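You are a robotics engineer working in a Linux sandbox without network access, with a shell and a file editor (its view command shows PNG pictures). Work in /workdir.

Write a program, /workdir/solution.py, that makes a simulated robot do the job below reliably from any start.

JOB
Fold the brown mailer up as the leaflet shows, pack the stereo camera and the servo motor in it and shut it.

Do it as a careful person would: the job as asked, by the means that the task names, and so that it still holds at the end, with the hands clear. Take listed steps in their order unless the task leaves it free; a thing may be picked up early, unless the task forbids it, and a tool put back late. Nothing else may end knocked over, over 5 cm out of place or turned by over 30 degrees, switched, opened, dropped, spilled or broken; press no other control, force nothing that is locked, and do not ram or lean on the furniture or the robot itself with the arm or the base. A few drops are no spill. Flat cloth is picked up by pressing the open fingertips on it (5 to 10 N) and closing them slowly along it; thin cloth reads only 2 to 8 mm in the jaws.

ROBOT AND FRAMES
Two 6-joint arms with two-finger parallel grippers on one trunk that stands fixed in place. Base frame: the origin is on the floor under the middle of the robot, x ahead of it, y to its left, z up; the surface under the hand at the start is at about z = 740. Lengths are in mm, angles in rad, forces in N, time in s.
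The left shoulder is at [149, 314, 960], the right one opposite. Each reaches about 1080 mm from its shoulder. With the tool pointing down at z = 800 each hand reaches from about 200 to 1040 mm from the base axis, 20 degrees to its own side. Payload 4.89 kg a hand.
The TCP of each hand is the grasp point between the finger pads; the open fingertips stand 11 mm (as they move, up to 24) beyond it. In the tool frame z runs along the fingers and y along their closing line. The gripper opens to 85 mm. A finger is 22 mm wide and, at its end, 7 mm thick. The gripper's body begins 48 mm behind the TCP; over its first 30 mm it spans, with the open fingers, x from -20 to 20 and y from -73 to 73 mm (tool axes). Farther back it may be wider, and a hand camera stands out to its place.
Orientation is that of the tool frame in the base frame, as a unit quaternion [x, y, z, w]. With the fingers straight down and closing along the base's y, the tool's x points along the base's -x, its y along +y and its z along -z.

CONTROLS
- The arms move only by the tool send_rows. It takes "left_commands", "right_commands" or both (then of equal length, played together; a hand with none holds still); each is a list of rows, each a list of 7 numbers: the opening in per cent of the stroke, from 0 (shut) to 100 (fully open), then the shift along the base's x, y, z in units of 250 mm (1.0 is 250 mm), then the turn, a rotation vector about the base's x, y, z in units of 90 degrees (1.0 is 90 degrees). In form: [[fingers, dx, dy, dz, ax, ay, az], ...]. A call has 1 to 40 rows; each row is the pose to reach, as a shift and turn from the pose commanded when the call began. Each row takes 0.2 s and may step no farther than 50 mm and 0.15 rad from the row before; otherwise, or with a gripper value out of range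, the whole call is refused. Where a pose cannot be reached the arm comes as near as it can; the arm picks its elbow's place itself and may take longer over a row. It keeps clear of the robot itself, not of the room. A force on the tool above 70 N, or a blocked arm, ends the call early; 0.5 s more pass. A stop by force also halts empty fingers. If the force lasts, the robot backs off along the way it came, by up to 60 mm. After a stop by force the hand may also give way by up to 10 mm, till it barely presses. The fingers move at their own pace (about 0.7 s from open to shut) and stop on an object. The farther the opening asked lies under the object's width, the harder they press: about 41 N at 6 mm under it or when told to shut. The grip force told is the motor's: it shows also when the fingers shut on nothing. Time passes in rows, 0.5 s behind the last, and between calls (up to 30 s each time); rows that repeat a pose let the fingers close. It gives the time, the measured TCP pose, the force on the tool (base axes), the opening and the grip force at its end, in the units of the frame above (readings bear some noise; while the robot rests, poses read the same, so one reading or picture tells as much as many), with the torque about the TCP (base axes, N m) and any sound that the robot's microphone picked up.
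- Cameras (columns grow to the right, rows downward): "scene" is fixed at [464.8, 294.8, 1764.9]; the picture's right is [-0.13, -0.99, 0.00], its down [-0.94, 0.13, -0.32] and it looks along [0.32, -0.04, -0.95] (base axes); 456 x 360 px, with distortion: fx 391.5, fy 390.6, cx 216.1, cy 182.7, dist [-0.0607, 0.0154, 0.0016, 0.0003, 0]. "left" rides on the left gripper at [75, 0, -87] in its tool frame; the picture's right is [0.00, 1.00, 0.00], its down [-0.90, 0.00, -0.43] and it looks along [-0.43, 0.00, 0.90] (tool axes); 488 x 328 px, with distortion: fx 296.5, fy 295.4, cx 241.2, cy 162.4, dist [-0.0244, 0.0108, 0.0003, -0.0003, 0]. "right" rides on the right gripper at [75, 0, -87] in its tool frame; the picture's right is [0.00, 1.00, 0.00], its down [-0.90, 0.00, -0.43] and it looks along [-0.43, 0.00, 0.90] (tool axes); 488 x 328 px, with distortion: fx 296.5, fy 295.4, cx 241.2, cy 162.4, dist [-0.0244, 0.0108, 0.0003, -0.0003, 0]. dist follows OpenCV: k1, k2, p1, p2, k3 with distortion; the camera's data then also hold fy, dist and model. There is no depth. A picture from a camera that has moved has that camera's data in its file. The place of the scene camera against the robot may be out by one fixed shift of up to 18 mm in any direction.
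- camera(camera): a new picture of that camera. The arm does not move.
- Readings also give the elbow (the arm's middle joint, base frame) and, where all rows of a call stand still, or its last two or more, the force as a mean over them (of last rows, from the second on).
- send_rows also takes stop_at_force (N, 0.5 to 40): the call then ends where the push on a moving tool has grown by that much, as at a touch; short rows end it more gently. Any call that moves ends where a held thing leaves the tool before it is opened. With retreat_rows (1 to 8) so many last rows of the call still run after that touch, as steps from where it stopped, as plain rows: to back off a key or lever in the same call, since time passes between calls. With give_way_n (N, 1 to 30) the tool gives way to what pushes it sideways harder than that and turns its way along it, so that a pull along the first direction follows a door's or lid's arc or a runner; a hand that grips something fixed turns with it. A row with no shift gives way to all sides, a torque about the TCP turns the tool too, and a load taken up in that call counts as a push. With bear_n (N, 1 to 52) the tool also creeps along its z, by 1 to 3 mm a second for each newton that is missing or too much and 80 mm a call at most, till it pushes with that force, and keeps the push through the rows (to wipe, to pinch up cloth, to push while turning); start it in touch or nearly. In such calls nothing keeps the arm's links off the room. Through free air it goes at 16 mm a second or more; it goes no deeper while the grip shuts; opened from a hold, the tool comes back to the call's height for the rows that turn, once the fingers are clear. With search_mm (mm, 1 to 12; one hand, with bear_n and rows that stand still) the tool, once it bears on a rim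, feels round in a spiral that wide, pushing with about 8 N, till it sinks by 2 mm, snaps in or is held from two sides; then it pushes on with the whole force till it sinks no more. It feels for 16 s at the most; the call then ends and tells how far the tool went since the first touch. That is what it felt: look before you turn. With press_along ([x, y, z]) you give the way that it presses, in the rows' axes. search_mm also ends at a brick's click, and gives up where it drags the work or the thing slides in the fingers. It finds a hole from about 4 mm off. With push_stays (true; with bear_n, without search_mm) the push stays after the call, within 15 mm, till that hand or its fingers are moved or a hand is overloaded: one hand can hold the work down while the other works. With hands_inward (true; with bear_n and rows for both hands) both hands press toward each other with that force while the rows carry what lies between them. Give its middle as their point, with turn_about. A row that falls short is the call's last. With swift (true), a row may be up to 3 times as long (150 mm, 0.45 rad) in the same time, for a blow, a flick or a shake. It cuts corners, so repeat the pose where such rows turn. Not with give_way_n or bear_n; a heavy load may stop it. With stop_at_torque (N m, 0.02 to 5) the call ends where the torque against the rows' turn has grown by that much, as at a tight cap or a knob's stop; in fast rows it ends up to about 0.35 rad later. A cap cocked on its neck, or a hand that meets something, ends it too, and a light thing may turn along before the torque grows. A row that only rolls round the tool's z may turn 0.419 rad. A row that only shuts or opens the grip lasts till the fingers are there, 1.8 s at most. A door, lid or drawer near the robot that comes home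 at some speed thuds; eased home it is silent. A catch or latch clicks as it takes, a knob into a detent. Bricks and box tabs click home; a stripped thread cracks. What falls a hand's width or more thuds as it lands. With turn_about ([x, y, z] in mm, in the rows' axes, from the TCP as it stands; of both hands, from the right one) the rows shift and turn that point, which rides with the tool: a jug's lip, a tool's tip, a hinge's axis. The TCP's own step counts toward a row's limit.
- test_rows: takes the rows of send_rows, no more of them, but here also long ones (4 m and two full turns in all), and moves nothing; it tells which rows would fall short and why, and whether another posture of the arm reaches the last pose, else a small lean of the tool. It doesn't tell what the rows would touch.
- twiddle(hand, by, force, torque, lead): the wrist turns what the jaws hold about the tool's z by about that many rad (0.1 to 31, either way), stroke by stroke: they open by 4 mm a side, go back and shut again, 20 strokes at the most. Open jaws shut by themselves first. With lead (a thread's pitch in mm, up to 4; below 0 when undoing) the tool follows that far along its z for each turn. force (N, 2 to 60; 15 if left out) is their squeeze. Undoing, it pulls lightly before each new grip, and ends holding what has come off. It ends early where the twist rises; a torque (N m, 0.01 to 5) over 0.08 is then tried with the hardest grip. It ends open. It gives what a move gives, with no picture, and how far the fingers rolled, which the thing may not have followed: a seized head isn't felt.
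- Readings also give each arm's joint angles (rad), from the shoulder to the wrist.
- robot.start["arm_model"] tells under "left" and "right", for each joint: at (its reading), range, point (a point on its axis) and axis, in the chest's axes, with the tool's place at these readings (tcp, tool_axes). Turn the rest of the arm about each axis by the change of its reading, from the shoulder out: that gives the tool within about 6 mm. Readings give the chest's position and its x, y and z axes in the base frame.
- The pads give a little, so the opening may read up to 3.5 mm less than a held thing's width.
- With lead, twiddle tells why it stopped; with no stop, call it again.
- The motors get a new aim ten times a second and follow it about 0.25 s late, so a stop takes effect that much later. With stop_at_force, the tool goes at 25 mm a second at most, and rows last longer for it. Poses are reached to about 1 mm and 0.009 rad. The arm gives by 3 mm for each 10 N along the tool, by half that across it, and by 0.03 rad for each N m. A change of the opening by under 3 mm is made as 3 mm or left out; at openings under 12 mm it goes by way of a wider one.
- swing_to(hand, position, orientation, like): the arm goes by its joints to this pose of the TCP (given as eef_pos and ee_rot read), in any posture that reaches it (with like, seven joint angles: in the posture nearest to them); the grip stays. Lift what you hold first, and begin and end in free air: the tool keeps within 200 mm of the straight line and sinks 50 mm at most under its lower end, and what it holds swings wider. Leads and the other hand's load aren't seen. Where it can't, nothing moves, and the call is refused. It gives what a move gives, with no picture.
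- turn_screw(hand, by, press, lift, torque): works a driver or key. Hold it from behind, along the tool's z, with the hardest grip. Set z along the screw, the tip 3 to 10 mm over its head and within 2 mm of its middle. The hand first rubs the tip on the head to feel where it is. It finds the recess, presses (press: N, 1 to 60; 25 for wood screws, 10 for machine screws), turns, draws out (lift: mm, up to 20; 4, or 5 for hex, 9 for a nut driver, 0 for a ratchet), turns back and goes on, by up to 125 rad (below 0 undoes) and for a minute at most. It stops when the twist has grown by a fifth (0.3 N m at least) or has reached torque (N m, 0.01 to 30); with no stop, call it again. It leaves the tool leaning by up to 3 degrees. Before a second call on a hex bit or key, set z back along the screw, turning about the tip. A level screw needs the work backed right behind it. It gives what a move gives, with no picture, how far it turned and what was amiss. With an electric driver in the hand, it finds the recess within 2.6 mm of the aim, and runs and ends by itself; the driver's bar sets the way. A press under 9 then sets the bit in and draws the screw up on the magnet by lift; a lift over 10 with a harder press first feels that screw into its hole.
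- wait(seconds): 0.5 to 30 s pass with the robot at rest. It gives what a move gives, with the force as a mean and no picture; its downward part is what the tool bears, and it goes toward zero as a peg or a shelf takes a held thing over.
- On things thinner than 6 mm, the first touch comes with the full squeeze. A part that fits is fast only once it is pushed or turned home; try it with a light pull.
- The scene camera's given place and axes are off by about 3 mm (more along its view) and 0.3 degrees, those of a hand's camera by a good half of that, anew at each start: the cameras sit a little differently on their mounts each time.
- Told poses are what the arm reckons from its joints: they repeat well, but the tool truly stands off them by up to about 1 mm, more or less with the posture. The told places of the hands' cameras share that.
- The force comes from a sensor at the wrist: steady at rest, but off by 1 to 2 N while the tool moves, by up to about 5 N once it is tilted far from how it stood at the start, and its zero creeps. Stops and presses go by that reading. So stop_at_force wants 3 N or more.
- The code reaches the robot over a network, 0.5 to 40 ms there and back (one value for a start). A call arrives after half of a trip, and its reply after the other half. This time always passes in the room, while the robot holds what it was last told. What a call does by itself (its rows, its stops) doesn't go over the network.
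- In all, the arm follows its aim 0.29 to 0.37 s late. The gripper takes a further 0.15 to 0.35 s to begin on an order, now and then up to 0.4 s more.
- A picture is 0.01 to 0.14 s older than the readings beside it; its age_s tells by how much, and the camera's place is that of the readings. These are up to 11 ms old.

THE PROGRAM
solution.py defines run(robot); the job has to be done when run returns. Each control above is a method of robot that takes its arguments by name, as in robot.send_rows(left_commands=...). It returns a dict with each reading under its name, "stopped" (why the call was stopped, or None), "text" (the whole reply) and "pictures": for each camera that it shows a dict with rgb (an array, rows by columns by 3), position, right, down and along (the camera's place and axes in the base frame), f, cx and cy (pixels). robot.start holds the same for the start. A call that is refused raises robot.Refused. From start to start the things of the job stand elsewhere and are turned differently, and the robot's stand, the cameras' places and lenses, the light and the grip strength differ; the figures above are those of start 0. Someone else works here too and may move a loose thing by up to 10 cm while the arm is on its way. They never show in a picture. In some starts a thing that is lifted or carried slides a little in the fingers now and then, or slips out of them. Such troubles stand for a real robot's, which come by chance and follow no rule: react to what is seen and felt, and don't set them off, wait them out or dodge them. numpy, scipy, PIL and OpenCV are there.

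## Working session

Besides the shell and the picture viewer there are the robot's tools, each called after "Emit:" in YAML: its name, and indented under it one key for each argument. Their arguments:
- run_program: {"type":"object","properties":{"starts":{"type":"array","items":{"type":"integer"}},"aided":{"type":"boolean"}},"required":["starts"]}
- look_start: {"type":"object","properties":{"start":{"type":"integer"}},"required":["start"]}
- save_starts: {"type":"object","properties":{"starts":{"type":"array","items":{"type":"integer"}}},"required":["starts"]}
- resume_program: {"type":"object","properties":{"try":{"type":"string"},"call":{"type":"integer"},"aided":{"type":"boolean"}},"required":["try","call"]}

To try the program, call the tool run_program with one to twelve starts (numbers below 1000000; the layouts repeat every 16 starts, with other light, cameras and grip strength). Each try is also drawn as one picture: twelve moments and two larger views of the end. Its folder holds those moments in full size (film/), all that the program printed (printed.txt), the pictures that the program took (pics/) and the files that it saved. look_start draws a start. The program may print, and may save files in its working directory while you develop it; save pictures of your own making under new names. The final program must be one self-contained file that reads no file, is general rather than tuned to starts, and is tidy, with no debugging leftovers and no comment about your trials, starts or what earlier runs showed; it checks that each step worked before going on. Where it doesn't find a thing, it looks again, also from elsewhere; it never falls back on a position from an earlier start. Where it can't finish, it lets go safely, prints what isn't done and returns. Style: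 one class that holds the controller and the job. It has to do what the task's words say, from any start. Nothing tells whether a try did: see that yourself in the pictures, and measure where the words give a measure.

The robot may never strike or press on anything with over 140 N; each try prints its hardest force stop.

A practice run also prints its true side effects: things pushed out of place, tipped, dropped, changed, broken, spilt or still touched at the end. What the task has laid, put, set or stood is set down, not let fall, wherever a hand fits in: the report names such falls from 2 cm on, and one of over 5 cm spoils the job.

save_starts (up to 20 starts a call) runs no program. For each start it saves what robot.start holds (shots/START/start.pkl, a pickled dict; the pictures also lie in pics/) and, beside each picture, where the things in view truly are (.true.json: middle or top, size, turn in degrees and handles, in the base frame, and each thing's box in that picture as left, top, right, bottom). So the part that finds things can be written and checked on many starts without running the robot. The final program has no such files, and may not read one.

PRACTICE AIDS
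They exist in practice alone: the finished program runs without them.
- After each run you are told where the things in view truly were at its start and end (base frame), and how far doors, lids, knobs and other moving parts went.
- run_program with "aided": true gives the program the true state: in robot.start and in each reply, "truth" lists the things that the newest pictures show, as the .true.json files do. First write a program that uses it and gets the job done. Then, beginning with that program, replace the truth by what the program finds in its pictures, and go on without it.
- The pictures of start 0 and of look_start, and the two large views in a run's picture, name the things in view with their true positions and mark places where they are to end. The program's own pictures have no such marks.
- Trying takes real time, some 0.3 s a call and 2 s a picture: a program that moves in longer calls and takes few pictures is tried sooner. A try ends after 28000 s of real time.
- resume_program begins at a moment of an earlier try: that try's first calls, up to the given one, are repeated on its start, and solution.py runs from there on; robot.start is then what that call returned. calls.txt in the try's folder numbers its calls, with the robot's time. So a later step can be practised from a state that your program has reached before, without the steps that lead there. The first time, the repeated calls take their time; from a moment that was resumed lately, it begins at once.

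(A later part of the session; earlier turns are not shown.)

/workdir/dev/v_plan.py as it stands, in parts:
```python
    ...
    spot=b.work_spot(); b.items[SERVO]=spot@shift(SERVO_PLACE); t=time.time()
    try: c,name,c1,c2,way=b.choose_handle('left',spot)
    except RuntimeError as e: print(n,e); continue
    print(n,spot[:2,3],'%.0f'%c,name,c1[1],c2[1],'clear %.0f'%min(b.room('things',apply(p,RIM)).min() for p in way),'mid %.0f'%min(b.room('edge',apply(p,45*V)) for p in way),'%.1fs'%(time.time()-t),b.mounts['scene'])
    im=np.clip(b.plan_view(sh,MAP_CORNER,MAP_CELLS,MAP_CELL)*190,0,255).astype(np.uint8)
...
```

```bash
cd /workdir && cat src/c_see.py
```

```text
    # ------------------------------------------------------------------ seeing

    def panel(self, name, folds=None):
        """Where the points of a panel of the flat blank stand, with the creases as they are or at `folds`."""
        if name is None:
            return self.box
        parent, point, axis = CREASES[name]
        return self.panel(parent, folds) @ spin(axis, {**self.folds, **(folds or {})}[name], point)

    def picture(self, camera):
        return self.prepared(camera, self.robot.camera(camera=camera)["pictures"][camera])

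    def prepared(self, camera, shot):
        """A picture with the camera's pose, and with its colours given as multiples of the table's.  A camera's
        colour cast is taken from its first picture, in which the table is the large pale thing."""
        pose = shift(shot["position"])
        pose[:3, :3] = np.column_stack([shot["right"], shot["down"], shot["along"]])
        rgb = np.asarray(shot["rgb"], np.float32) + 2
        soft = cv2.blur(rgb, (5, 5)).reshape(-1, 3)
        if camera not in self.casts:
            pale = soft[soft.sum(1) >= np.percentile(soft.sum(1), 70)]
            self.casts[camera] = np.median(pale / pale.mean(1, keepdims=True), axis=0)
        warmth, light = hues(soft / self.casts[camera])
        bare = np.abs(warmth) < 0.06
        exposure = max(np.percentile(light[bare], 80) if bare.mean() > 0.03 else 0, 0.9 * np.percentile(light, 80))
        return {**shot, "camera": camera, "pose": pose, "rgb": (rgb / self.casts[camera] / exposure).astype(np.float32)}

    def pixels(self, shot, points):
        local = apply(np.linalg.inv(shot["pose"] @ nudge(self.mounts[shot["camera"]])), points)
        x, y = (local[..., k] / np.maximum(local[..., 2], 10) for k in (0, 1))
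        k1, k2, p1, p2, k3 = shot.get("dist", np.zeros(5))
        r2 = np.minimum(x * x + y * y, 1.5)
        radial = 1 + k1 * r2 + k2 * r2 ** 2 + k3 * r2 ** 3
        return np.stack([shot["cx"] + shot["f"] * (x * radial + 2 * p1 * x * y + p2 * (r2 + 2 * x * x)),
                         shot["cy"] + shot.get("fy", shot["f"]) * (y * radial + p1 * (r2 + 2 * y * y) + 2 * p2 * x * y)], -1)

    def sample(self, shot, pixels):
        """The colours at these pixels; black outside the picture."""
        return cv2.remap(shot["rgb"], np.clip(pixels, -9, 9999).astype(np.float32), None, cv2.INTER_LINEAR)

    def plan_view(self, shot, corner, cells, cell, height=0.0):
        """The picture as seen from straight above: rows run along y and columns along x, from `corner`."""
        x, y = np.meshgrid(corner[0] + cell * np.arange(cells[0]), corner[1] + cell * np.arange(cells[1]))
        return self.sample(shot, self.pixels(shot, np.stack([x, y, np.full(x.shape, self.table + height)], -1)))

    def silhouette(self, shape, place):
        """A mask of the mailer; `place` turns points of the base frame into pixels of the mask."""
        mask = np.zeros(shape, np.uint8)
        for name, corners in OUTLINES.items():
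            faces = place(apply(self.panel(name), np.vstack([corners + HALF_CARD * W, corners - HALF_CARD * W])))
            cv2.fillConvexPoly(mask, cv2.convexHull(np.round(np.clip(faces, -3000, 3000) * 8).astype(np.int32)), 1, shift=3)
        return mask

    def spot_mailer(self, shot):
        """Searches the whole scene picture for the mailer's silhouette and takes that as its rough pose."""
        warmth, light = hues(self.plan_view(shot, MAP_CORNER, MAP_CELLS, MAP_CELL))
        card = np.where(light > 0.2, np.clip((warmth - 0.2) / 0.12, -1, 1), 0).astype(np.float32)
        eye, start, half, best = shot["pose"][:3, 3], self.box, 290 // MAP_CELL, (-np.inf,)

        def on_table(points):
            flat = eye[:2] + (points[:, :2] - eye[:2]) * (self.table - eye[2]) / (points[:, 2:] - eye[2])
            return (flat - start[:2, 3]) / MAP_CELL + half

        for yaw in range(0, 360, 3):
            self.box = shift(start[:3, 3]) @ spin(W, yaw)
            mask = self.silhouette((2 * half + 1,) * 2, on_table)
            pattern = (mask - 0.7 * (cv2.dilate(mask, np.ones((9, 9), np.uint8)) - mask)).astype(np.float32)
            score = cv2.filter2D(card, -1, pattern / np.abs(pattern).sum(), borderType=cv2.BORDER_CONSTANT)
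            _, top, _, cell = cv2.minMaxLoc(score)
            best = max(best, (top, yaw, cell))
        top, yaw, cell = best
        self.box = shift(*(MAP_CORNER + MAP_CELL * np.array(cell)), self.table + HALF_CARD) @ spin(W, yaw) if top > 0.4 else start
        return top

    def find_edges(self, shot, reach):
        """Follows the silhouette that the mailer should have and looks up to `reach` mm to both sides of it for
        the step from card to table.  Gives the marks found on each panel, their pixels and the edges' normals."""
        mask = self.silhouette(shot["rgb"].shape[:2], lambda points: self.pixels(shot, points))
        found, tried = {}, 0
        for name, (points, outward) in MARKS.items():
            pose = self.panel(name)
            at, ahead, above, outside = (self.pixels(shot, apply(pose, points + step)) for step in (0, np.cross(W, outward), W, outward))
            normal = (ahead - at)[:, ::-1] * (1, -1)
            normal /= np.linalg.norm(normal, axis=1, keepdims=True) + 1e-9
            normal *= np.where(((outside - at) * normal).sum(1) < 0, -1, 1)[:, None]
            marks = points + HALF_CARD * np.sign(((above - at) * normal).sum(1))[:, None] * W
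            at = self.pixels(shot, apply(pose, marks))
            scale = shot["f"] / np.linalg.norm(apply(pose, marks) - shot["pose"][:3, 3], axis=1)
            probe = np.round(at + 3 * normal).astype(int)
            keep = ((at > 5) & (at < np.array(mask.shape[::-1]) - 6)).all(1)
            keep[keep] = mask[probe[keep, 1], probe[keep, 0]] == 0
            if not keep.any():
                continue
            marks, at, normal = marks[keep], at[keep], normal[keep]
            span = max(2, reach * np.median(scale[keep]))
            offsets = np.arange(-int(2 * span) - 7, int(2 * span) + 8) / 2
            lines = at[:, None] + offsets[:, None] * normal[:, None]
            colours = np.mean([self.sample(shot, lines + k * normal[:, None, ::-1] * (1, -1)) for k in (-1, 0, 1)], axis=0)
            warmth, light = hues(colours)
            clear = colours[..., 2] - 0.7 * colours[..., 0]
            rise = clear[:, 9:-5] - clear[:, 5:-9]
            valid = (warmth[:, :-14] > 0.2) & (warmth[:, 14:] < 0.12) & (light[:, :-14] > 0.08) & (light[:, 14:] > 0.4)
            peak = np.argmax(np.where(valid, rise, -1), axis=1)
            rows = np.flatnonzero(valid[np.arange(len(peak)), peak])
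            tried += (light[:, len(offsets) // 2] > 0.25).sum()
            near = clear[rows[:, None], peak[rows, None] + 7 + np.arange(-5, 6)]
            share = np.clip((near - near[:, :1]) / np.maximum(near[:, -1:] - near[:, :1], 0.03), -0.2, 1.2)
            offset = offsets[peak[rows] + 7] + 2.75 - share.sum(1) / 2
            if len(rows):
                found[name] = marks[rows], at[rows] + offset[:, None] * normal[rows], normal[rows]
        return found, tried

    def fit_mailer(self, shots, play=4.0, calibrate=()):
        """Fits the mailer's pose and folds to its edges in the pictures, and the mounts of the cameras named in
        `calibrate`.  `play` is how far the mailer may be off.  Gives the share and number of edges that fit."""
        box, folds, mounts = self.box, dict(self.folds), dict(self.mounts)
        spread = np.r_[play, play, play / 2, [1.3 if folds[name] in (0, 90) else 9 for name in CREASES],
                       np.ravel([[12] * 3 + [0.35] * 3 if camera == "scene" else [1.8] * 3 + [0.2] * 3 for camera in calibrate])]
        state = np.zeros(len(spread))

        def adopt(values):
            self.box = box @ nudge(np.r_[values[:2], 0, 0, 0, values[2]])
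            self.folds = {name: folds[name] + change for name, change in zip(CREASES, values[3:])}
            for camera, change in zip(calibrate, values[3 + len(CREASES):].reshape(-1, 6)):
                self.mounts[camera] = mounts[camera] + change

        def misses(values):
            adopt(values)
            return np.concatenate([[]] + [((self.pixels(shot, apply(self.panel(name), marks)) - at) * normal).sum(1)
                                          for shot, (found, _) in zip(shots, edges) for name, (marks, at, normal) in found.items()])

        for reach in (3 * play + 4, 2 * play + 2, play + 2, 3, 2):
            adopt(state)
            edges = [self.find_edges(shot, reach) for shot in shots]
            miss = misses(state)
            slope = np.column_stack([(misses(state + 0.05 * step) - miss) / 0.05 for step in np.eye(len(state))])
            step = np.zeros(len(state))
            for width in np.geomspace(reach, max(0.6, reach / 8), 12):
                weight = 1 / (1 + ((miss + slope @ step) / width) ** 2) ** 2 / max(1, width) ** 2
                information = slope.T @ (slope * weight[:, None]) + np.diag(spread ** -2.0)
                step = -np.linalg.solve(information, slope.T @ (weight * miss) + state / spread ** 2)
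            state += step
        self.miss, self.edges = misses(state), edges
        good = (np.abs(self.miss) < 1.5).sum()
        doubt = np.sqrt(np.diag(np.linalg.inv(information)))
        self.seen = {name: self.folds[name] for name, error in zip(CREASES, doubt[3:]) if error < 4}
        self.doubt = doubt
        self.folds = folds
        return good / max(1, sum(tried for _, tried in edges)), good

    def find_item(self, shot, name, near=None):
        """The pose of the stereo camera (a blue bar) or the servo (black, with an orange label), or None.
        Unless it is sought `near` a place, it has to lie by itself on the table."""
        corner, cells, cell = (MAP_CORNER, 3 * np.array(MAP_CELLS), MAP_CELL / 3) if near is None else (near[:2] - 160, (320, 320), 1)
        colours = self.plan_view(shot, corner, cells, cell, 18 if name == SERVO else 10)
        warmth, light = hues(colours)
        green = colours[..., 1] / (colours[..., 0] + 1e-3)
        mask = (warmth > 0.55) & (green > 0.44) & (green < 0.72) & (light > 0.25) if name == SERVO else (warmth < -0.55) & (light > 0.06)

        def shades(pose, points):
            return hues(self.sample(shot, self.pixels(shot, apply(pose, points))))

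        best = (0.9, None)
        for blob in blobs(cv2.morphologyEx(mask.astype(np.uint8), cv2.MORPH_CLOSE, disc(3 / cell))):
            middle, sides, angle = cv2.minAreaRect(blob)
            misfit = np.abs(np.log((np.sort(sides)[::-1] + 1) * cell / ((33, 21) if name == SERVO else (92, 38)))).max()
            if misfit > 0.6:
                continue
            pose = shift(*(corner + cell * np.array(middle)), self.table) @ spin(W, angle + 90 * (sides[0] < sides[1]))
            if name == SERVO:
                warmth, light = shades(pose, [[(u, s * v, 12) for u in range(-14, 15, 2) for v in range(13, 24)] for s in (1, -1)])
                pose = pose @ spin(W, 180 * np.argmin((light + np.clip(warmth, 0, 0.5)).mean(1))) @ shift(8.5 * V)
                misfit += max(0, 0.5 - (light < 0.45).mean(1).max())
            if near is None:
                half = ITEM_OUTLINES[name][0] + 25
                warmth, light = shades(pose, [[(half[0] * cos(turn), half[1] * sin(turn), 0) for turn in range(0, 360, 10)]])
                misfit += 1.2 * np.mean((light < 0.5) | (warmth < -0.1) | (warmth > 0.4))
            best = (misfit, pose) if misfit < best[0] else best
        return best[1]

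    def map_table(self, shots):
        """Maps how far each place is from the table's edge, from other things on it and from tall things."""
        ours = self.silhouette(MAP_CELLS[::-1], lambda points: (points[:, :2] - MAP_CORNER) / MAP_CELL)
        for name, pose in self.items.items():
            cv2.fillConvexPoly(ours, np.round((apply(pose, ITEM_OUTLINES[name])[:, :2] - MAP_CORNER) / MAP_CELL).astype(np.int32), 1)
        ours, bare, lit = cv2.dilate(ours, disc(4)), np.zeros_like(ours), np.zeros_like(ours)
        for shot in shots:
            warmth, light = hues(cv2.GaussianBlur(self.plan_view(shot, MAP_CORNER, MAP_CELLS, MAP_CELL), (0, 0), 0.6))
            plain = (np.abs(warmth) < 0.085) & (cv2.morphologyEx(light, cv2.MORPH_GRADIENT, disc(1)) < 0.085)
            for mask, least in ((bare, 0.33), (lit, 0.57)):
                mask |= cv2.morphologyEx((plain & (light > least)).astype(np.uint8) | ours, cv2.MORPH_OPEN, disc(6))
        lit &= cv2.drawContours(np.zeros_like(lit), [max(blobs(lit), key=cv2.contourArea)], 0, 1, -1) & (1 - ours)
        top = cv2.dilate(cv2.fillConvexPoly(np.zeros_like(lit), cv2.convexHull(cv2.findNonZero(lit)), 1), disc(1))
        things = cv2.morphologyEx(cv2.erode(top, disc(3)) & (1 - cv2.dilate(bare, disc(1))), cv2.MORPH_OPEN, disc(2))
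        tall = cv2.drawContours(np.zeros_like(bare), [blob for blob in blobs(things) if cv2.contourArea(blob) * MAP_CELL ** 2 > 25000], -1, 1, -1)
        self.maps = {name: MAP_CELL * (cv2.distanceTransform(free, cv2.DIST_L2, 5) - cv2.distanceTransform(1 - free, cv2.DIST_L2, 5)).clip(-200, 200)
                     for name, free in (("edge", top), ("things", 1 - things), ("tall", 1 - tall))}

    def room(self, kind, points):
        cells = np.clip(np.round((np.asarray(points)[..., :2] - MAP_CORNER) / MAP_CELL), 0, np.array(MAP_CELLS) - 1).astype(int)
        return self.maps[kind][cells[..., 1], cells[..., 0]]

    def look_down(self, hand, target, azimuth, height=400):
        """A picture of a place on the table from above, with the camera on the side `azimuth` of it."""
        side = level(azimuth)
        self.fly(hand, frame(np.r_[target[:2], self.table + height - 98] + (0.36 * height - 75) * side, -W, side), OPEN)
        return self.picture(hand)

    def view_mailer(self, hand, turn=0):
        """A picture of the mailer from above, from the shoulder's side of it or `turn` degrees round from there."""
        middle = apply(self.box, 45 * V)
        home = np.array(self.arms[hand]["point"][0]) + self.now["chest position"] - middle
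        return self.look_down(hand, middle, np.degrees(np.arctan2(home[1], home[0])) + turn * SIDE[hand])

    def sight(self, shot, play=3.0):
        """Corrects the mailer's pose by a picture.  Tells whether the picture shows it about where it should be."""
        box = self.box
        share, count = self.fit_mailer([shot], play)
        if share < 0.5 or count < 22:
            self.box, self.seen = box, {}
        return bool(self.seen)

    def find_mailer(self, hand):
        """Measures the mailer's pose from above; where it isn't there, the scene camera looks for it first."""
        for turn in (-30, 30, -30):
            shot = self.view_mailer(hand, turn)
            if self.sight(shot, 7):
                return shot
            self.park(hand)
            scene = self.picture("scene")
            self.spot_mailer(scene)
            self.sight(scene, 5)
        raise RuntimeError("the mailer isn't to be found")

    def calibrate(self, hand, play):
        """Looks at the blank from two sides, which tells its pose and how the hand's camera sits on its mount."""
        shots = [self.view_mailer(hand, turn) for turn in (55, -55)]
        self.mounts[hand] = np.zeros(6)
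        share, count = self.fit_mailer(shots, play, [hand])
        if share > 0.6 and count > 150 and np.abs(self.mounts[hand][:3]).max() < 7:
            return True
        self.mounts[hand] = np.zeros(6)
        return False

    def survey(self):
        """Finds the blank and the two items, sets the scene camera right by the hand's, and maps the table."""
        for _ in range(4):
            self.park(*HANDS)
            scene = self.picture("scene")
            near = self.look_down("left", (420, 0), 110)
            if self.spot_mailer(scene) < 0.4:
                continue
            self.fit_mailer([scene], 5)
            rough = self.box
            if self.calibrate("left", 10) and np.linalg.norm((self.box - rough)[:3, 3]) < 32:
                break
        else:
            raise RuntimeError("the blank isn't to be found")
        self.mounts["scene"][:3] += (self.box - rough)[:3, 3] @ scene["pose"][:3, :3]
        self.fit_mailer([scene], 1, ["scene"])
        self.note_items(near, scene)
        self.map_table([scene, near])

    def note_items(self, *shots):
        for name in ITEM_OUTLINES:
            for shot in shots:
                pose = self.find_item(shot, name)
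                if pose is not None:
                    self.items[name] = pose
```

```bash
cd /workdir && cat src/f_pack.py src/g_shut.py src/h_job.py
```

```text
    # ------------------------------------------------------------------ the items

    def seek(self, hand, name):
        """Looks for an item that isn't where it was: with the scene camera, then from above all round."""
        self.park(hand)
        pose = self.find_item(self.picture("scene"), name)
        last = self.items.get(name, self.spot)[:2, 3]
        for x, y in (np.clip(last, (330, -150), (850, 450)), (430, 0), (800, 100), (850, 400)):
            if pose is None:
                pose = self.find_item(self.look_down(hand, (x, y), 180), name)
        if pose is None:
            raise RuntimeError(f"the {name} isn't to be found")
        self.items[name] = pose

    def item_grasp(self, hand, name):
        """The fingertips' pose and opening for taking an item.  Where it is far away the hand leans, and the jaws
        may come at a slant, for they turn the item as they shut."""
        pose, best = self.items[name], (np.inf,)
        middle = apply(pose, (-5, -2, 0) if name == SERVO else (0, 0, 0))
        for cost, lean, twist in sorted((lean + 1.2 * abs(twist), lean, twist) for lean in (0, 14, 22, 30, 37, 44, 51)
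                                        for twist in (0, -14, 14, -28, 28, -42, 42)):
            for end, camera in ((0, 1), (180, 1), (0, -1), (180, -1))[:4 if 0 < lean < 40 else 2] if cost < best[0] else ():
                ahead = level(heading(pose) + end + twist)
                grasp = frame(middle + sin(lean) * (7 * ahead + 11 * W) + 3.5 * W, sin(lean) * ahead - cos(lean) * W, camera * ahead)
                hazard = self.hazard(hand, grasp)
                if np.isfinite(hazard):
                    hazard += self.hazard(hand, grasp @ shift(-100 * W)) + 2 * abs(self.joints_for(hand, grasp @ shift(-18 * W))[5])
                    best = min(best, (cost + hazard, end, camera, grasp, OPEN if twist else 66), key=lambda choice: choice[0])
        if np.isinf(best[0]):
            raise RuntimeError(f"the {name} is out of reach")
        return best[3:]

    def holds_item(self, hand):
        return self.now[hand + "_finger_gap"] > self.gap[hand] + 3

    def pick(self, hand, name):
        """Takes an item and lifts it just clear of the table.  Gives the pose in which it was taken."""
        for _ in range(6):
            if name not in self.items:
                self.seek(hand, name)
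            expected, (grasp, gap) = self.items[name], self.item_grasp(hand, name)
            self.fly(hand, grasp @ shift(-100 * W), gap)
            pose = self.find_item(self.picture(hand), name, expected[:3, 3])
            if pose is None:
                self.seek(hand, name)
                continue
            if name == CAMERA and abs(wrapped(heading(pose) - heading(expected))) > 90:
                pose = pose @ spin(W, 180)
            self.items[name], change = pose, np.linalg.inv(expected) @ pose
            if np.linalg.norm(change[:2, 3]) > 15 or abs(heading(change)) > 15:
                continue
            grasp = pose @ np.linalg.inv(expected) @ grasp
            self.move({hand: [(grasp @ shift(-65 * W), gap)]})
            if not self.move({hand: [(grasp, gap)]}, step=5, stop_at_force=14):
                self.move({hand: [(grasp, part) for part in np.arange(gap, 12, -6)] + [(grasp, 12)] * 4})
                self.move({hand: [(shift(12 * W) @ grasp, 12)]}, step=6)
                if self.holds_item(hand):
                    return grasp
            self.let_go(hand, gap, 60)
        raise RuntimeError(f"the {name} can't be picked up")

    def carry(self, hand, way):
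        return not self.move({hand: way}, step=16, turn=6, carrying=True) and self.holds_item(hand)

    def set_down(self, hand, pose, ease=10):
        """Lowers what the hand holds until it stands and eases the jaws.  False if it stands too high for that."""
        self.move({hand: [(shift(-2 * W) @ pose, self.gap[hand])]}, step=5, stop_at_force=5)
        if self.tips(hand)[2, 3] > pose[2, 3] + 25:
            return False
        self.grip(hand, self.now[hand + "_finger_gap"] + ease)
        return True

    def shift_item(self, hand, name, grasp, place, azimuth=None):
        """Carries an item low over the table and sets it down at `place`, with the hand turned to `azimuth`."""
        turn = 0 if azimuth is None else azimuth - heading(grasp)
        goal = shift(*place[:2], 0) @ spin(W, turn) @ shift(*-grasp[:2, 3], 0) @ grasp
        arrived = self.carry(hand, self.route(hand, shift(12 * W) @ goal, self.gap[hand])) and self.set_down(hand, goal)
        here = self.tips(hand)
        self.items[name] = placed(*here[:2, 3], self.table, heading(here))
        self.let_go(hand, 66, 70)
        return arrived

    def clear_work_spot(self):
        """The servo waits between the work spot and the robot, out of the blank's way."""
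        self.spot = self.work_spot()
        place = apply(self.spot, SERVO_PLACE)
        for _ in range(4):
            if self.shift_item("left", SERVO, self.pick("left", SERVO), place, heading(self.spot) + 180):
                return
        raise RuntimeError("the servo keeps slipping")

    def staging_place(self, hand, name):
        """The nearest free place where the hand can take an item upright."""
        shoulder = np.array(self.arms[hand]["point"][0][:2])
        places = np.stack(np.meshgrid(np.arange(400, 950, 10), np.arange(-200, 700, 10)), -1).reshape(-1, 2)
        cost = (np.maximum(0, np.linalg.norm(places - shoulder, axis=1) - 820) + np.maximum(0, 310 - np.linalg.norm(places - self.box[:2, 3], axis=1))
                + np.maximum(0, 85 - self.room("edge", places)) + np.maximum(0, 130 - self.room("things", places)))
        return places[np.argmin(4 * cost + np.linalg.norm(places - self.items[name][:2, 3], axis=1))]

    def overhang(self, hand, shot):
        """How far the middle of the stereo camera is off the fingertips' toward the hand's camera."""
        reach = np.arange(15, 90, 0.5)
        warmth, light = hues(self.sample(shot, self.pixels(shot, apply(self.tips(hand), [[(x, y, 2.5) for x in reach] for y in (-8, 0, 8)]))))
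        blue = ((warmth < -0.45) & (light > 0.04)).sum(0) >= 2
        return reach[blue].max() - 45 if blue.any() else np.inf

    def berth(self, name):
        """The item's place in the mailer: the stereo camera lies across its left half, the servo where there is room."""
        if name == CAMERA:
            return -34, 4
        taken = apply(np.linalg.inv(self.box) @ self.items[CAMERA], [(x, 0, 0) for x in range(-35, 36, 10)])[:, :2]
        return max(((u, v) for u in (34, -34) for v in (4, 22, -14)), key=lambda place: min(52, np.linalg.norm(taken - place, axis=1).min()))

    def lay_in(self, hand, name):
        """Carries an item round the lid, over the wall and down into the mailer.  The hand leans inward there,
        which lets the item lie farther out than the fingers' backs would allow."""
        s, (u, v) = SIDE[hand], self.berth(name)

        def over(u, v, w, lean=0):
            return self.box @ frame((u, v, w), (np.sign(u) * sin(lean), sin(6), -1), -V), self.gap[hand]

        here = apply(np.linalg.inv(self.box), self.tips(hand)[:3, 3])
        behind = [(s * 215, corner, 14) for corner in (170, 3) if corner < here[1]]
        entry = (s * 160, 3) if behind or here[1] > -110 else (s * 30, -135)
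        if not self.carry(hand, self.route(hand, *over(*entry, 16), apply(self.box, behind) if behind else ())):
            return False
        if not self.carry(hand, [over(*entry, 72), over(0.8 * u, 3, 72, 10)]):
            return False
        shot = self.picture(hand)
        slid = self.overhang(hand, shot) if name == CAMERA else 0
        if (abs(slid) < 16 and self.sight(shot, 3) and self.carry(hand, [over(u, v + slid, 72, 10)])
                and self.set_down(hand, over(u, v + slid, 5, 10)[0], 7)):
            self.back_off(hand, 85)
            return True
        if self.holds_item(hand) and self.carry(hand, [over(0.8 * u, 3, 75), over(*entry, 75), over(*entry, 16)]):
            self.set_down(hand, over(*entry, 3)[0])
        return False

    def lies_inside(self, name, shot):
        pose = self.find_item(shot, name, self.box[:3, 3])
        if pose is None or np.abs(apply(np.linalg.inv(self.box) @ pose, ITEM_OUTLINES[name])[:, :2] / (84, 57)).max() > 1:
            return False
        self.items[name] = pose
        return True

    def pack(self, hand, name):
        """An item that had to be taken with a leaning hand is first set down nearer and taken again upright."""
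        self.park(OTHER[hand])
        for _ in range(6):
            if self.lies_inside(name, self.find_mailer(hand)):
                return
            grasp = self.pick(hand, name)
            for _ in range(4):
                if grasp[2, 2] > -cos(5):
                    self.shift_item(hand, name, grasp, self.staging_place(hand, name))
                    grasp = self.pick(hand, name)
            laid = self.lay_in(hand, name)
            self.items[name] = placed(*self.tips(hand)[:2, 3], self.table, heading(self.tips(hand)))
            if not laid:
                self.let_go(hand, 46, 70)
        raise RuntimeError(f"the {name} won't go in")


    # ------------------------------------------------------------------ shutting

    def press_side(self, hand):
        """Holds the mailer down by the outer edge of a side wall's top, clear of the lid."""
        s = SIDE[hand]
        pose = frame((s * (89.5 + 5.5 * cos(20)), -20, 60.5 - 5.5 * sin(20)), (-s * sin(20), 0, -cos(20)), s * U)
        for _ in range(3):
            self.travel(hand, shift(40 * W) @ self.box @ pose, 0, self.detour(hand, -40))
            if self.sight(self.picture(hand), 2) or self.pushing:
                break
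            self.find_mailer(hand)
        self.move({hand: [(shift(4 * W) @ self.box @ pose, 0)]}, step=15)
        self.move({hand: [(shift(-5 * W) @ self.box @ pose, 0)] * 2}, step=3)
        self.push_down(hand, 22)

    def fold_wing(self, hand):
        """Bends the wing forward from above, then squeezes it flat against the lid so that it stays square."""
        s, wing = SIDE[hand], hand + " wing"
        grasp = frame((s * 107, 182, 0), (-s * sin(15), -cos(15), 0), s * U)
        for self.folds[wing] in (self.folds[wing], 30, 55):
            self.pinch(hand, self.panel(wing) @ grasp, 0, via=self.detour(hand), standoff=55)
            self.bend(hand, wing, grasp, {wing: 112}, hold=3)
            self.bend(hand, wing, grasp, {wing: 58})
            if self.release_card(hand, 20, 55):
                break
        else:
            raise RuntimeError(f"the {wing} won't fold")

        def clamp(u, gap, behind=2.0):
            return self.panel("lid") @ frame((s * u, 177, gap / 2 - HALF_CARD - behind), (-s * sin(60), -cos(60), 0), V), gap

        self.travel(hand, *clamp(135, 40, 7))
        for _ in range(3):
            self.move({hand: [clamp(100, 40, 7), clamp(70, 38, 4), clamp(50, 35)]}, step=6)
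            self.move({hand: [clamp(48, gap, 0) for gap in (30, 26, 22, 18, 14)] + [clamp(48, 10, 0)] * 12})
            self.move({hand: [clamp(48, gap) for gap in (18, 26, 34)] + [clamp(70, 38, 4), clamp(135, 40, 7)]}, step=12)
            self.folds[wing] = 84
            self.sight(self.picture(hand), 2)
            if self.seen.get(wing, 90) > 80:
                self.folds[wing] = 93
                return
        raise RuntimeError(f"the {wing} doesn't stay folded")

    def fold_tuck_flap(self, hand):
        grasp = frame((25 * SIDE[hand], 248, 0), -V, SIDE[hand] * U)
        for self.folds["tuck"] in (self.folds["tuck"], 20, 40):
            self.pinch(hand, self.panel("tuck") @ grasp, 0, standoff=45, via=[apply(self.box, (140 * SIDE[hand], 54, 235))])
            self.bend(hand, "tuck", grasp, {"tuck": 40, "lid": -22}, {"tuck": 88, "lid": -25}, hold=6)
            self.bend(hand, "tuck", grasp, {"tuck": 47, "lid": -5})
            if self.release_card(hand, 20, 45):
                return
        raise RuntimeError("the tuck flap won't fold")

    def on_card(self, name, v, lid, tuck=90):
        """A point on the outside of the lid or the tuck flap, in the mailer's frame."""
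        return apply(np.linalg.inv(self.box) @ self.panel(name, {"lid": lid, "tuck": tuck}), (0, v, -HALF_CARD))

    def fingertips(self, hand, back, front):
        """The hand with the inner edges of its fingertips at these two points."""
        return self.box @ frame((back + front) / 2, np.cross(U, front - back), SIDE[hand] * U), np.linalg.norm(front - back)

    def shut_lid(self, hand):
        """The front finger folds the tuck flap into the jaws; both fingers carry it down behind the front wall;
        then the front finger lets go and the back one takes the lid the rest of the way."""
        def folding(tuck, gap):
            front = self.on_card("tuck", 259, 0, tuck)
            return self.fingertips(hand, front + gap * np.array([0, cos(30), -sin(30)]), front)

        def carrying(lid, tuck, deep):
            return self.fingertips(hand, self.on_card("lid", 217.5 - deep, lid), self.on_card("tuck", 217.5 + deep, lid, tuck))

        def finishing(lid, lean, gap):
            back = self.on_card("lid", 192, lid)
            return self.fingertips(hand, back, back + gap * np.array([0, -cos(lean), -sin(lean)]))

        pose, gap = folding(25, 60)
        self.travel(hand, shift(30 * W) @ pose, gap, [self.tips(hand)[:3, 3] + 25 * W])
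        self.move({hand: [(pose, gap)]}, step=12)
        self.move({hand: [folding(tuck, min(60, 60 - 0.45 * (tuck - 90))) for tuck in range(30, 121, 5)] + [carrying(0, 120, 41.5)] * 3})
        self.move({hand: [carrying(lid, 120, 41.5 - lid * 0.27) for lid in range(3, 52, 3)]})
        self.move({hand: [carrying(lid, tuck, 27) for lid, tuck in ((55, 120), (58, 119), (61, 117), (64, 114), (67, 110), (70, 106), (72, 103))]}, step=4)
        self.move({hand: [finishing(73, 25, 48), finishing(76, 12, 55), finishing(80, 0, 55), finishing(90, -8, 55)]}, step=4)
        self.folds.update(lid=90, tuck=90)

    def press_lid(self, hand):
        top = self.box @ frame(self.on_card("lid", 207, 90), -W, SIDE[hand] * U)
        self.move({hand: [(shift(18 * W) @ self.tips(hand), self.gap[hand])] + [(shift(18 * W) @ top, 0)] * 4})
        self.move({hand: [(shift(-5 * W) @ top, 0)] * 15}, step=4)
        self.move({hand: [(shift(60 * W) @ top, 0)]}, step=10)

    # ------------------------------------------------------------------ the job

    def fold_end_walls(self):
        for _ in range(4):
            self.bring_blank()
            self.park("left")
            if self.calibrate("right", 3) and self.pin_base():
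                return self.raise_front_wall()
            self.park("right")
            self.find_mailer("left")
        raise RuntimeError("the blank doesn't stay in its place")

    def fold_back(self):
        self.hold_front("right")
        self.raise_back_wall("left")

    def fold_left_ears(self):
        self.fold_ear("left", "back")
        self.fold_ear("left", "front")

    def fold_right_ears(self):
        self.hold_front("left")
        self.fold_ear("right", "front")
        self.fold_ear("right", "back")

    def raise_sides(self):
        self.raise_side("right")
        self.hold_front("right")
        self.raise_side("left")

    def lock_right(self):
        self.right_walls("left")
        self.roll_side("right")
        self.seat_tabs("right")

    def lock_left(self):
        self.back_off("left", 80)
        self.roll_side("left")
        self.seat_tabs("left")
        for hand in HANDS:
            self.let_go(hand, 24, 90)

    def pack_camera(self):
        self.pack("left", CAMERA)

    def pack_servo(self):
        self.pack("right", SERVO)

    def fold_wings(self):
        self.park("right")
        self.press_side("left")
        self.fold_wing("right")
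        self.press_side("right")
        self.back_off("left", 70)
        self.fold_wing("left")

    def shut(self):
        self.fold_tuck_flap("left")
        self.shut_lid("left")
        self.press_lid("left")
        self.back_off("right", 80)
        self.park("right")
        self.folds["lid"] = 87
        shot = self.look_down("left", apply(self.box, 15 * V), heading(self.box) + 125, 260)
        if not self.sight(shot, 2) or self.seen.get("lid", 90) < 80:
            raise RuntimeError("the lid doesn't stay shut")

    def steps(self):
        return (self.survey, self.clear_work_spot, self.bring_blank, self.fold_end_walls, self.fold_back, self.fold_left_ears,
                self.fold_right_ears, self.raise_sides, self.lock_right, self.lock_left, self.pack_camera, self.pack_servo, self.fold_wings, self.shut)

    def stand_back(self):
        """Sets down what a hand may still carry, lets go and takes both hands away."""
        for hand in HANDS:
            if self.now[hand + "_finger_gap"] > 14 and self.holds_item(hand):
                self.move({hand: [(shift((self.table - self.tips(hand)[2, 3]) * W) @ self.tips(hand), self.gap[hand])]}, step=5, stop_at_force=5)
            if self.tips(hand)[2, 3] < self.table + 230:
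                self.let_go(hand, min(OPEN, self.now[hand + "_finger_gap"] + 16), 70)
        self.park(*HANDS)

    def work(self):
        steps = self.steps()
        for done, step in enumerate(steps):
            try:
                step()
            except (RuntimeError, self.robot.Refused) as trouble:
                print(f"Stopped, because {trouble}.  Not done:", ", ".join(rest.__name__.replace("_", " ") for rest in steps[done:]))
                break
        else:
            print("The mailer is folded, packed and shut.")
        self.stand_back()


def run(robot):
    MailerPacker(robot).work()
```

```bash
cd /workdir && cat dev/build.py dev/s7.py dev/harness.py dev/sum.py dev/off.py; cat dev/last.sh
```

```text
#!/usr/bin/env python3
"""build.py                      -> final solution.py
   build.py script.py [run stage] [-stop]  -> dev solution.py"""
import sys, glob, pickle, base64
src = ''.join(open(f).read() for f in sorted(glob.glob('/workdir/src/*.py'))).rstrip() + '\n'
args = [a for a in sys.argv[1:] if not a.startswith('-')]; stop = [a[1:] for a in sys.argv[1:] if a.startswith('-')]
if args:
    src += open('/workdir/dev/harness.py').read() + open(args[0]).read()
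    state, resume = '', None
    if len(args) > 1:
        d = glob.glob('/workdir/runs/%03d_start%s' % (int(args[1].split('_')[0]), (args[1].split('_') + ['*'])[1]))[0]; resume = args[3] if len(args) > 3 else args[2]
        raw = open('%s/state_%s.pk' % (d, args[2]), 'rb').read(); state = base64.b64encode(raw).decode()
        print('resume try', d.split('/')[-1], 'call', pickle.loads(raw)[0])
    src += '\nSTATE = %r\nRESUME = %r\nSTOP = _STOP = %r\n' % (state, resume, stop[0] if stop else None)
compile(src, 'solution.py', 'exec')
open('/workdir/solution.py', 'w').write(src)
FILM = {}
VERBOSE = ()
LOOKS = ()
def script(b):
    plain, plain_move = b.travel, b.move
    def travel(hand, *a, **k):
        plain(hand, *a, **k)
        if traceback.extract_stack()[-2].name not in ('fly', 'tip_up'):
            b.picture(hand); b.told(traceback.extract_stack()[-2].name)
    def move(ways, *a, **k):
        r = plain_move(ways, *a, **k)
        b.robot.camera(camera=b.filming); b.told('%d %s' % (b.robot.n, ' '.join(str(apply(np.linalg.inv(b.box), b.tips(h)[:3, 3])) + ' g%.1f' % b.now[h + '_finger_gap'] for h in ways)))
        return r
    for step in b.steps():
        if b.stage(step.__name__):
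            b.verbose = step.__name__ in VERBOSE
            if step.__name__ in LOOKS: b.travel = travel
            b.filming = FILM.get(step.__name__)
            if b.filming: b.move = move
            try: step()
            finally:
                b.__dict__.pop('travel', None); b.__dict__.pop('move', None)


# ======================================================================= dev harness
import sys, builtins, pickle, base64, traceback, time as _time
np.set_printoptions(precision=1, suppress=True, linewidth=200)
_log = open('log.txt', 'w')
def print(*a, **k):
    builtins.print(*a, **k, file=_log, flush=True)
SHORT = {n: ''.join(w[0] for w in n.split()) for n in CREASES}
TRUE = {'front wall': 'front', 'back wall': 'back', 'lid': 'lid', 'tuck flap': 'tuck'}
for _s in HANDS:
    for _a, _b in (('front ear', 'front ear'), ('back ear', 'back ear'), ('outer wall', 'outer'), ('wall top', 'top'), ('inner wall', 'inner'), ('lid wing', 'wing')):
        TRUE[f'{_s} {_a}'] = f'{_s} {_b}'
DEFAULTS = {'clicks': 0, 'pushing': set(), 'unloaded': {h: np.zeros(3) for h in HANDS}}
class Counted:
    def __init__(s, robot, n):
        s._r, s.n, s.start, s.Refused, s.truth = robot, n, dict(robot.start), robot.Refused, {}
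        s.note(robot.start)
    def note(s, rep):
        t = rep.get('truth')
        if t:
            s.seen = {x['name']: x for x in (t.get('things', t) if isinstance(t, dict) else t)}
            s.truth.update(s.seen)
    def __getattr__(s, name):
        f = getattr(s._r, name)
        def call(**k):
            rep = f(**k); s.n += 1; s.note(rep)
            more = [l for l in rep.get('text', '').split('\n') if l and not l.startswith(('left_', 'right_', 'chest', 'time_s', 'left joints', 'right joints'))]
            if name == 'wait': print('   wait', s.n)
            if name != 'camera' and more and not (len(more) == 1 and 'mean' in more[0]): print('   [%d]' % s.n, ' | '.join(more)[:260])
            return rep
        return call
class Dev(MailerPacker):
    verbose = False
    def stage(s, name):
        if s.skip and s.skip != name: return False
        s.skip = None
        if name == STOP: raise StopIteration
        pickle.dump((s.robot.n, {k: v for k, v in s.__dict__.items() if k not in ('robot', 'skip', 'verbose')} | {'now': {k: v for k, v in s.now.items() if k != 'pictures'}}, s.robot.truth), open('state_%s.pk' % name, 'wb'))
        print('== %s call %d t %.0f' % (name, s.robot.n, s.now['time_s']))
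        return True
    def true_box(s):
        t = s.robot.truth['brown mailer']
        return shift(*t['centre'][:2], s.table + HALF_CARD) @ spin(W, t['yaw'])
    def true_folds(s):
        return {TRUE[n[13:]]: t['now'] for n, t in s.robot.seen.items() if n[13:] in TRUE}
    def tell(s, tag='', cam='scene'):
        s.robot.camera(camera=cam); s.told(tag)
    def told(s, tag=''):
        if 'brown mailer' not in s.robot.truth: return
        D = np.linalg.inv(s.box) @ s.true_box(); t = s.robot.truth['brown mailer']
        print('  T', tag, ' '.join('%s%d' % (SHORT[k], a) for k, a in sorted(s.true_folds().items()) if abs(a) > 2), '| d', D[:2, 3], '%.0f' % np.degrees(np.arctan2(D[1, 0], D[0, 0])),
              'z%.0f tilt%s' % (t['centre'][2], t.get('tilt')), '' if 'brown mailer' in s.robot.seen else 'UNSEEN', *s.hands())
    def hands(s, which=None):
        return ['%s%s g%.1f/%.0f' % (h[0].upper(), (s.box[:3, :3].T @ s.force(h)).round(0), s.now[h + '_finger_gap'], s.now[h + '_gripper_force']) for h in which or HANDS if which or np.linalg.norm(s.force(h)) > 1.5]
    def move(s, ways, *a, **k):
        r = super().move(ways, *a, **k)
        if s.verbose:
            print('   m%d' % s.robot.n, *[apply(np.linalg.inv(s.box), s.tips(h)[:3, 3]) for h in ways], *s.hands(ways), *[x for x in s.hands() if x[0].lower() not in [h[0] for h in ways]])
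        return r
    def picture(s, camera):
        shot = super().picture(camera)
        if getattr(s.robot, 'truth', None) is not None:
            pickle.dump({'box': s.box, 'folds': dict(s.folds), 'mounts': dict(s.mounts), 'casts': s.casts, 'truth': getattr(s.robot, 'seen', {}), 'camera': camera,
                         'shot': {k: (v.astype(np.float16) if k == 'rgb' else v) for k, v in shot.items()}, 'who': [f.name for f in traceback.extract_stack()[-5:-1]]}, open('look_%03d.pk' % s.robot.n, 'wb'))
        return shot
    def fit_mailer(s, shots, play=4.0, calibrate=()):
        old = s.box; r = super().fit_mailer(shots, play, calibrate); D = np.linalg.inv(old) @ s.box; e = ''
        if 'brown mailer' in getattr(s.robot, 'seen', {}):
            E = np.linalg.inv(s.true_box()) @ s.box; tf = s.true_folds()
            e = 'err %s ' % np.r_[E[:2, 3], heading(E)] + ' '.join('%s%d/%d' % (SHORT[k], a, tf[k]) for k, a in s.seen.items() if k in tf and abs(a - tf[k]) > 4)
        if 'brown mailer' in getattr(s.robot, 'seen', {}): e += ' |' + ' '.join('%s%d' % (SHORT[k], a) for k, a in sorted(tf.items()) if abs(a - s.folds[k]) > 9)
        print('  fit%d %s %s %.2f/%d moved %s' % (s.robot.n, traceback.extract_stack()[-3].name, shots[0]['camera'][0], *r, np.r_[D[:2, 3], heading(D)]), e, *[s.mounts[c] for c in calibrate])
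        return r
    def find_item(s, shot, name, near=None):
        p = super().find_item(shot, name, near); t = getattr(s.robot, 'seen', {}).get(name)
        print('  item%d' % s.robot.n, name[:5], shot['camera'][0], None if p is None else np.r_[p[:2, 3], heading(p)] - (0 if t is None else np.r_[t['centre'][:2], t['yaw']]), '' if t is None else t['centre'])
        return p
    def choose_handle(s, *a):
        r = super().choose_handle(*a); print('  handle %.0f' % r[0], r[1], r[2][1], r[3][1], len(r[4]), 'spot', s.spot[:2, 3]); return r
    def peek(s, hand, eye, at, down=-W, via=()):
        """aim a hand camera (box frame)"""
        eye, at = apply(s.box, eye), apply(s.box, at)
        along = unit(at - eye); dn = s.box[:3, :3] @ np.array(down, float); dn = unit(dn - along * (dn @ along))
        R = np.column_stack([np.cross(dn, along), dn, along]) @ np.array([[0, 1, 0], [-.903, 0, -.43], [-.43, 0, .903]])
        P = shift(eye - R @ [75, 0, -87]); P[:3, :3] = Rotation.from_matrix(R).as_matrix()
        s.travel(hand, P @ shift(tip_reach(s.gap[hand]) * W), s.gap[hand], via)
def run(robot):
    n, state, truth = pickle.loads(base64.b64decode(STATE)) if STATE else (0, None, {})
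    r = Counted(robot, n)
    if state:
        r.truth = {**truth, **r.truth}; r.seen = r.truth
        b = Dev.__new__(Dev); b.__dict__.update(DEFAULTS); b.__dict__.update(state); b.robot = r
    else:
        b = Dev(r)
    b.skip = RESUME
    try:
        script(b)
        b.skip = None; b.stage('end')
    except StopIteration:
        b.skip = None; globals()['STOP'] = None; b.stage(_STOP)
    except Exception:
        tb = traceback.extract_tb(sys.exc_info()[2]); print('FAILED', repr(sys.exc_info()[1]), 'call', r.n, '/'.join('%s:%d' % (f.name, f.lineno) for f in tb[2:]))
        r.camera(camera='left'); r.camera(camera='right'); b.told('fail')
"""sum.py runNo [regex]: the notable lines of a batch's logs"""
import sys,glob,re
for d in sorted(glob.glob('/workdir/runs/%s_start*'%sys.argv[1])):
    out=[]
    for l in open(d+'/log.txt'):
        l=re.sub(' +',' ',l.rstrip()).replace('; the commanded pose is now the measured one','').replace('the held thing left the tool','LEFT').replace(' hand)',')').replace('stopped in ','').replace(' hand out of reach, approached as far as the arm can',' SHORT')
        if l.startswith('=='): stage=l.split()[1]; last=l; continue
        if 'changed by as much' in l or 'heard: click, click' in l: continue
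        m=re.match(r' fit\d+ \S+ \w ([\d.]+)/(\d+) moved \[(.*?)\] ?(err \[(.*?)\])?',l)
        if m:
            mv=[abs(float(x)) for x in m[3].split()]; er=[abs(float(x)) for x in (m[5] or '0 0 0').split()]
            if ' s ' in l[:24] or float(m[1])>0.56 and int(m[2])>30 and (max(mv[:2])<4.5 or stage in('survey','bring_blank')) and max(er[:2])<2.6 and er[2]<1.3: continue
        if re.match(r' item\d+',l):
            m=re.search(r'\[(.*?)\]',l)
            if stage=='survey' or m and 'None' not in l and max(abs(float(x)) for x in m[1].split()[:2])<3 or 'None' in l and 'pack' in stage: continue
        out.append('   %s%s'%(stage[:9],l[:int(sys.argv[2]) if len(sys.argv)>2 else 150]))
    print(d.split('/')[-1],last); print('\n'.join(out[:6]+['   ...']+out[-14:] if len(out)>21 else out))
"""offline helpers: the real class without a robot"""
import glob, pickle, json, sys, time
exec(''.join(open(f).read() for f in sorted(glob.glob('/workdir/src/*.py'))))
np.set_printoptions(precision=1, suppress=True, linewidth=200)
from PIL import Image
class Fake:
    def __init__(s, n): s.start = pickle.load(open(f'/workdir/shots/{n}/start.pkl', 'rb'))
def make(n):
    b = MailerPacker(Fake(n)); d = json.load(open(f'/workdir/shots/{n}/pics/000_scene.true.json'))
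    b.truth = {x['name']: x for x in (d.get('things', d) if isinstance(d, dict) else d)}
    return b
def tbox(t): return shift(*t['centre'][:2], 741.5) @ spin(W, t['yaw'])
def err(b, T):
    D = np.linalg.inv(T) @ b.box; return np.r_[D[:2, 3], heading(D)]
def shot(b, f):
    d = json.load(open(f.replace('.png', '.json'))); d['rgb'] = np.array(Image.open(f).convert('RGB'))
    return b.prepared(f.split('_')[-1][:-4], d)
def draw(b, sh, k=0, z=2):
    im = cv2.resize(np.clip(sh['rgb'] * 190, 0, 255).astype(np.uint8), None, fx=z, fy=z, interpolation=cv2.INTER_CUBIC)
    old = b.folds; b.folds = {**old, **getattr(b, 'seen', {})}
    for n, c in OUTLINES.items():
        cv2.polylines(im, [np.round(np.clip((b.pixels(sh, apply(b.panel(n), c)) + .5) * z - .5, -3000, 3000) * 8).astype(np.int32)], True, (0, 90, 255), 1, cv2.LINE_AA, 3)
    for n, (m, at, nr) in b.edges[k][0].items():
        r = ((b.pixels(sh, apply(b.panel(n), m)) - at) * nr).sum(1)
        for p, e in zip(at, r): cv2.circle(im, tuple(np.round((p + .5) * z - .5).astype(int)), 2, (0, 255, 0) if abs(e) < 1.5 else (255, 0, 0), -1)
    b.folds = old
    return im
def sheet(ims, cols, f='/workdir/pics/m.png'):
    h, w = max(i.shape[0] for i in ims), max(i.shape[1] for i in ims); out = np.zeros((h * -(-len(ims) // cols), w * cols, 3), np.uint8)
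    for k, i in enumerate(ims): out[k // cols * h:k // cols * h + i.shape[0], k % cols * w:k % cols * w + i.shape[1]] = i
    Image.fromarray(out).save(f)
#!/bin/bash
cat $(ls -d /workdir/runs/*/ | tail -1)log.txt | cut -c1-${1:-170}; tail -5 $(ls -d /workdir/runs/*/ | tail -1)printed.txt
```

```bash
cd /workdir && sed -i "s/try: c,name,c1,c2,way=b.choose_handle('left',spot)/b.spot=spot\n    try: c,name,c1,c2,way=b.choose_handle('left',[])/; s/print(n,spot\[:2,3\],'%.0f'%c,name,c1\[1\],c2\[1\],/print(n,spot[:2,3],'%.0f'%c,name,c1[1],c2[1],len(way),/; s/,b.mounts\['scene'\])$/)/" dev/v_plan.py && time python3 dev/v_plan.py 'range(16)'
```

```text
0 [540.  -5.] 66 right inner -1.0 -1.0 31 clear 32 mid 126 2.0s
1 [630.  70.] 58 right inner -1.0 -1.0 31 clear 32 mid 154 2.0s
2 [550. -30.] 64 right inner -1.0 -1.0 31 clear 32 mid 147 2.0s
3 [475. 100.] 137 right inner 1.0 1.0 31 clear 25 mid 179 4.2s
4 [420.  15.] 67 right inner -1.0 -1.0 31 clear 25 mid 165 4.0s
5 [550. -25.] 59 left inner -1.0 -1.0 31 clear 32 mid 172 1.8s
6 [590.  90.] 146 right wing 1.0 1.0 31 clear 20 mid 150 4.2s
7 [520.   5.] 65 right inner -1.0 -1.0 31 clear 32 mid 189 2.0s
8 [415.  10.] 67 right inner -1.0 -1.0 31 clear 26 mid 165 1.9s
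9 [515.  80.] 65 right inner -1.0 -1.0 31 clear 27 mid 200 2.2s
10 [520.   5.] 62 right inner -1.0 -1.0 31 clear 28 mid 168 1.9s
11 [415.   5.] 56 left inner -1.0 -1.0 31 clear 27 mid 160 2.0s
12 [420.   5.] 68 right inner -1.0 -1.0 31 clear 30 mid 170 1.9s
13 [550. -25.] 59 right inner -1.0 -1.0 31 clear 32 mid 179 1.9s
14 [415.   0.] 540 right inner 1.0 1.0 17 clear 7 mid 190 3.7s
15 [420.   0.] 62 right inner -1.0 -1.0 31 clear 35 mid 170 1.9s
real	1m5.373s
user	1m1.900s
sys	0m2.985s
```

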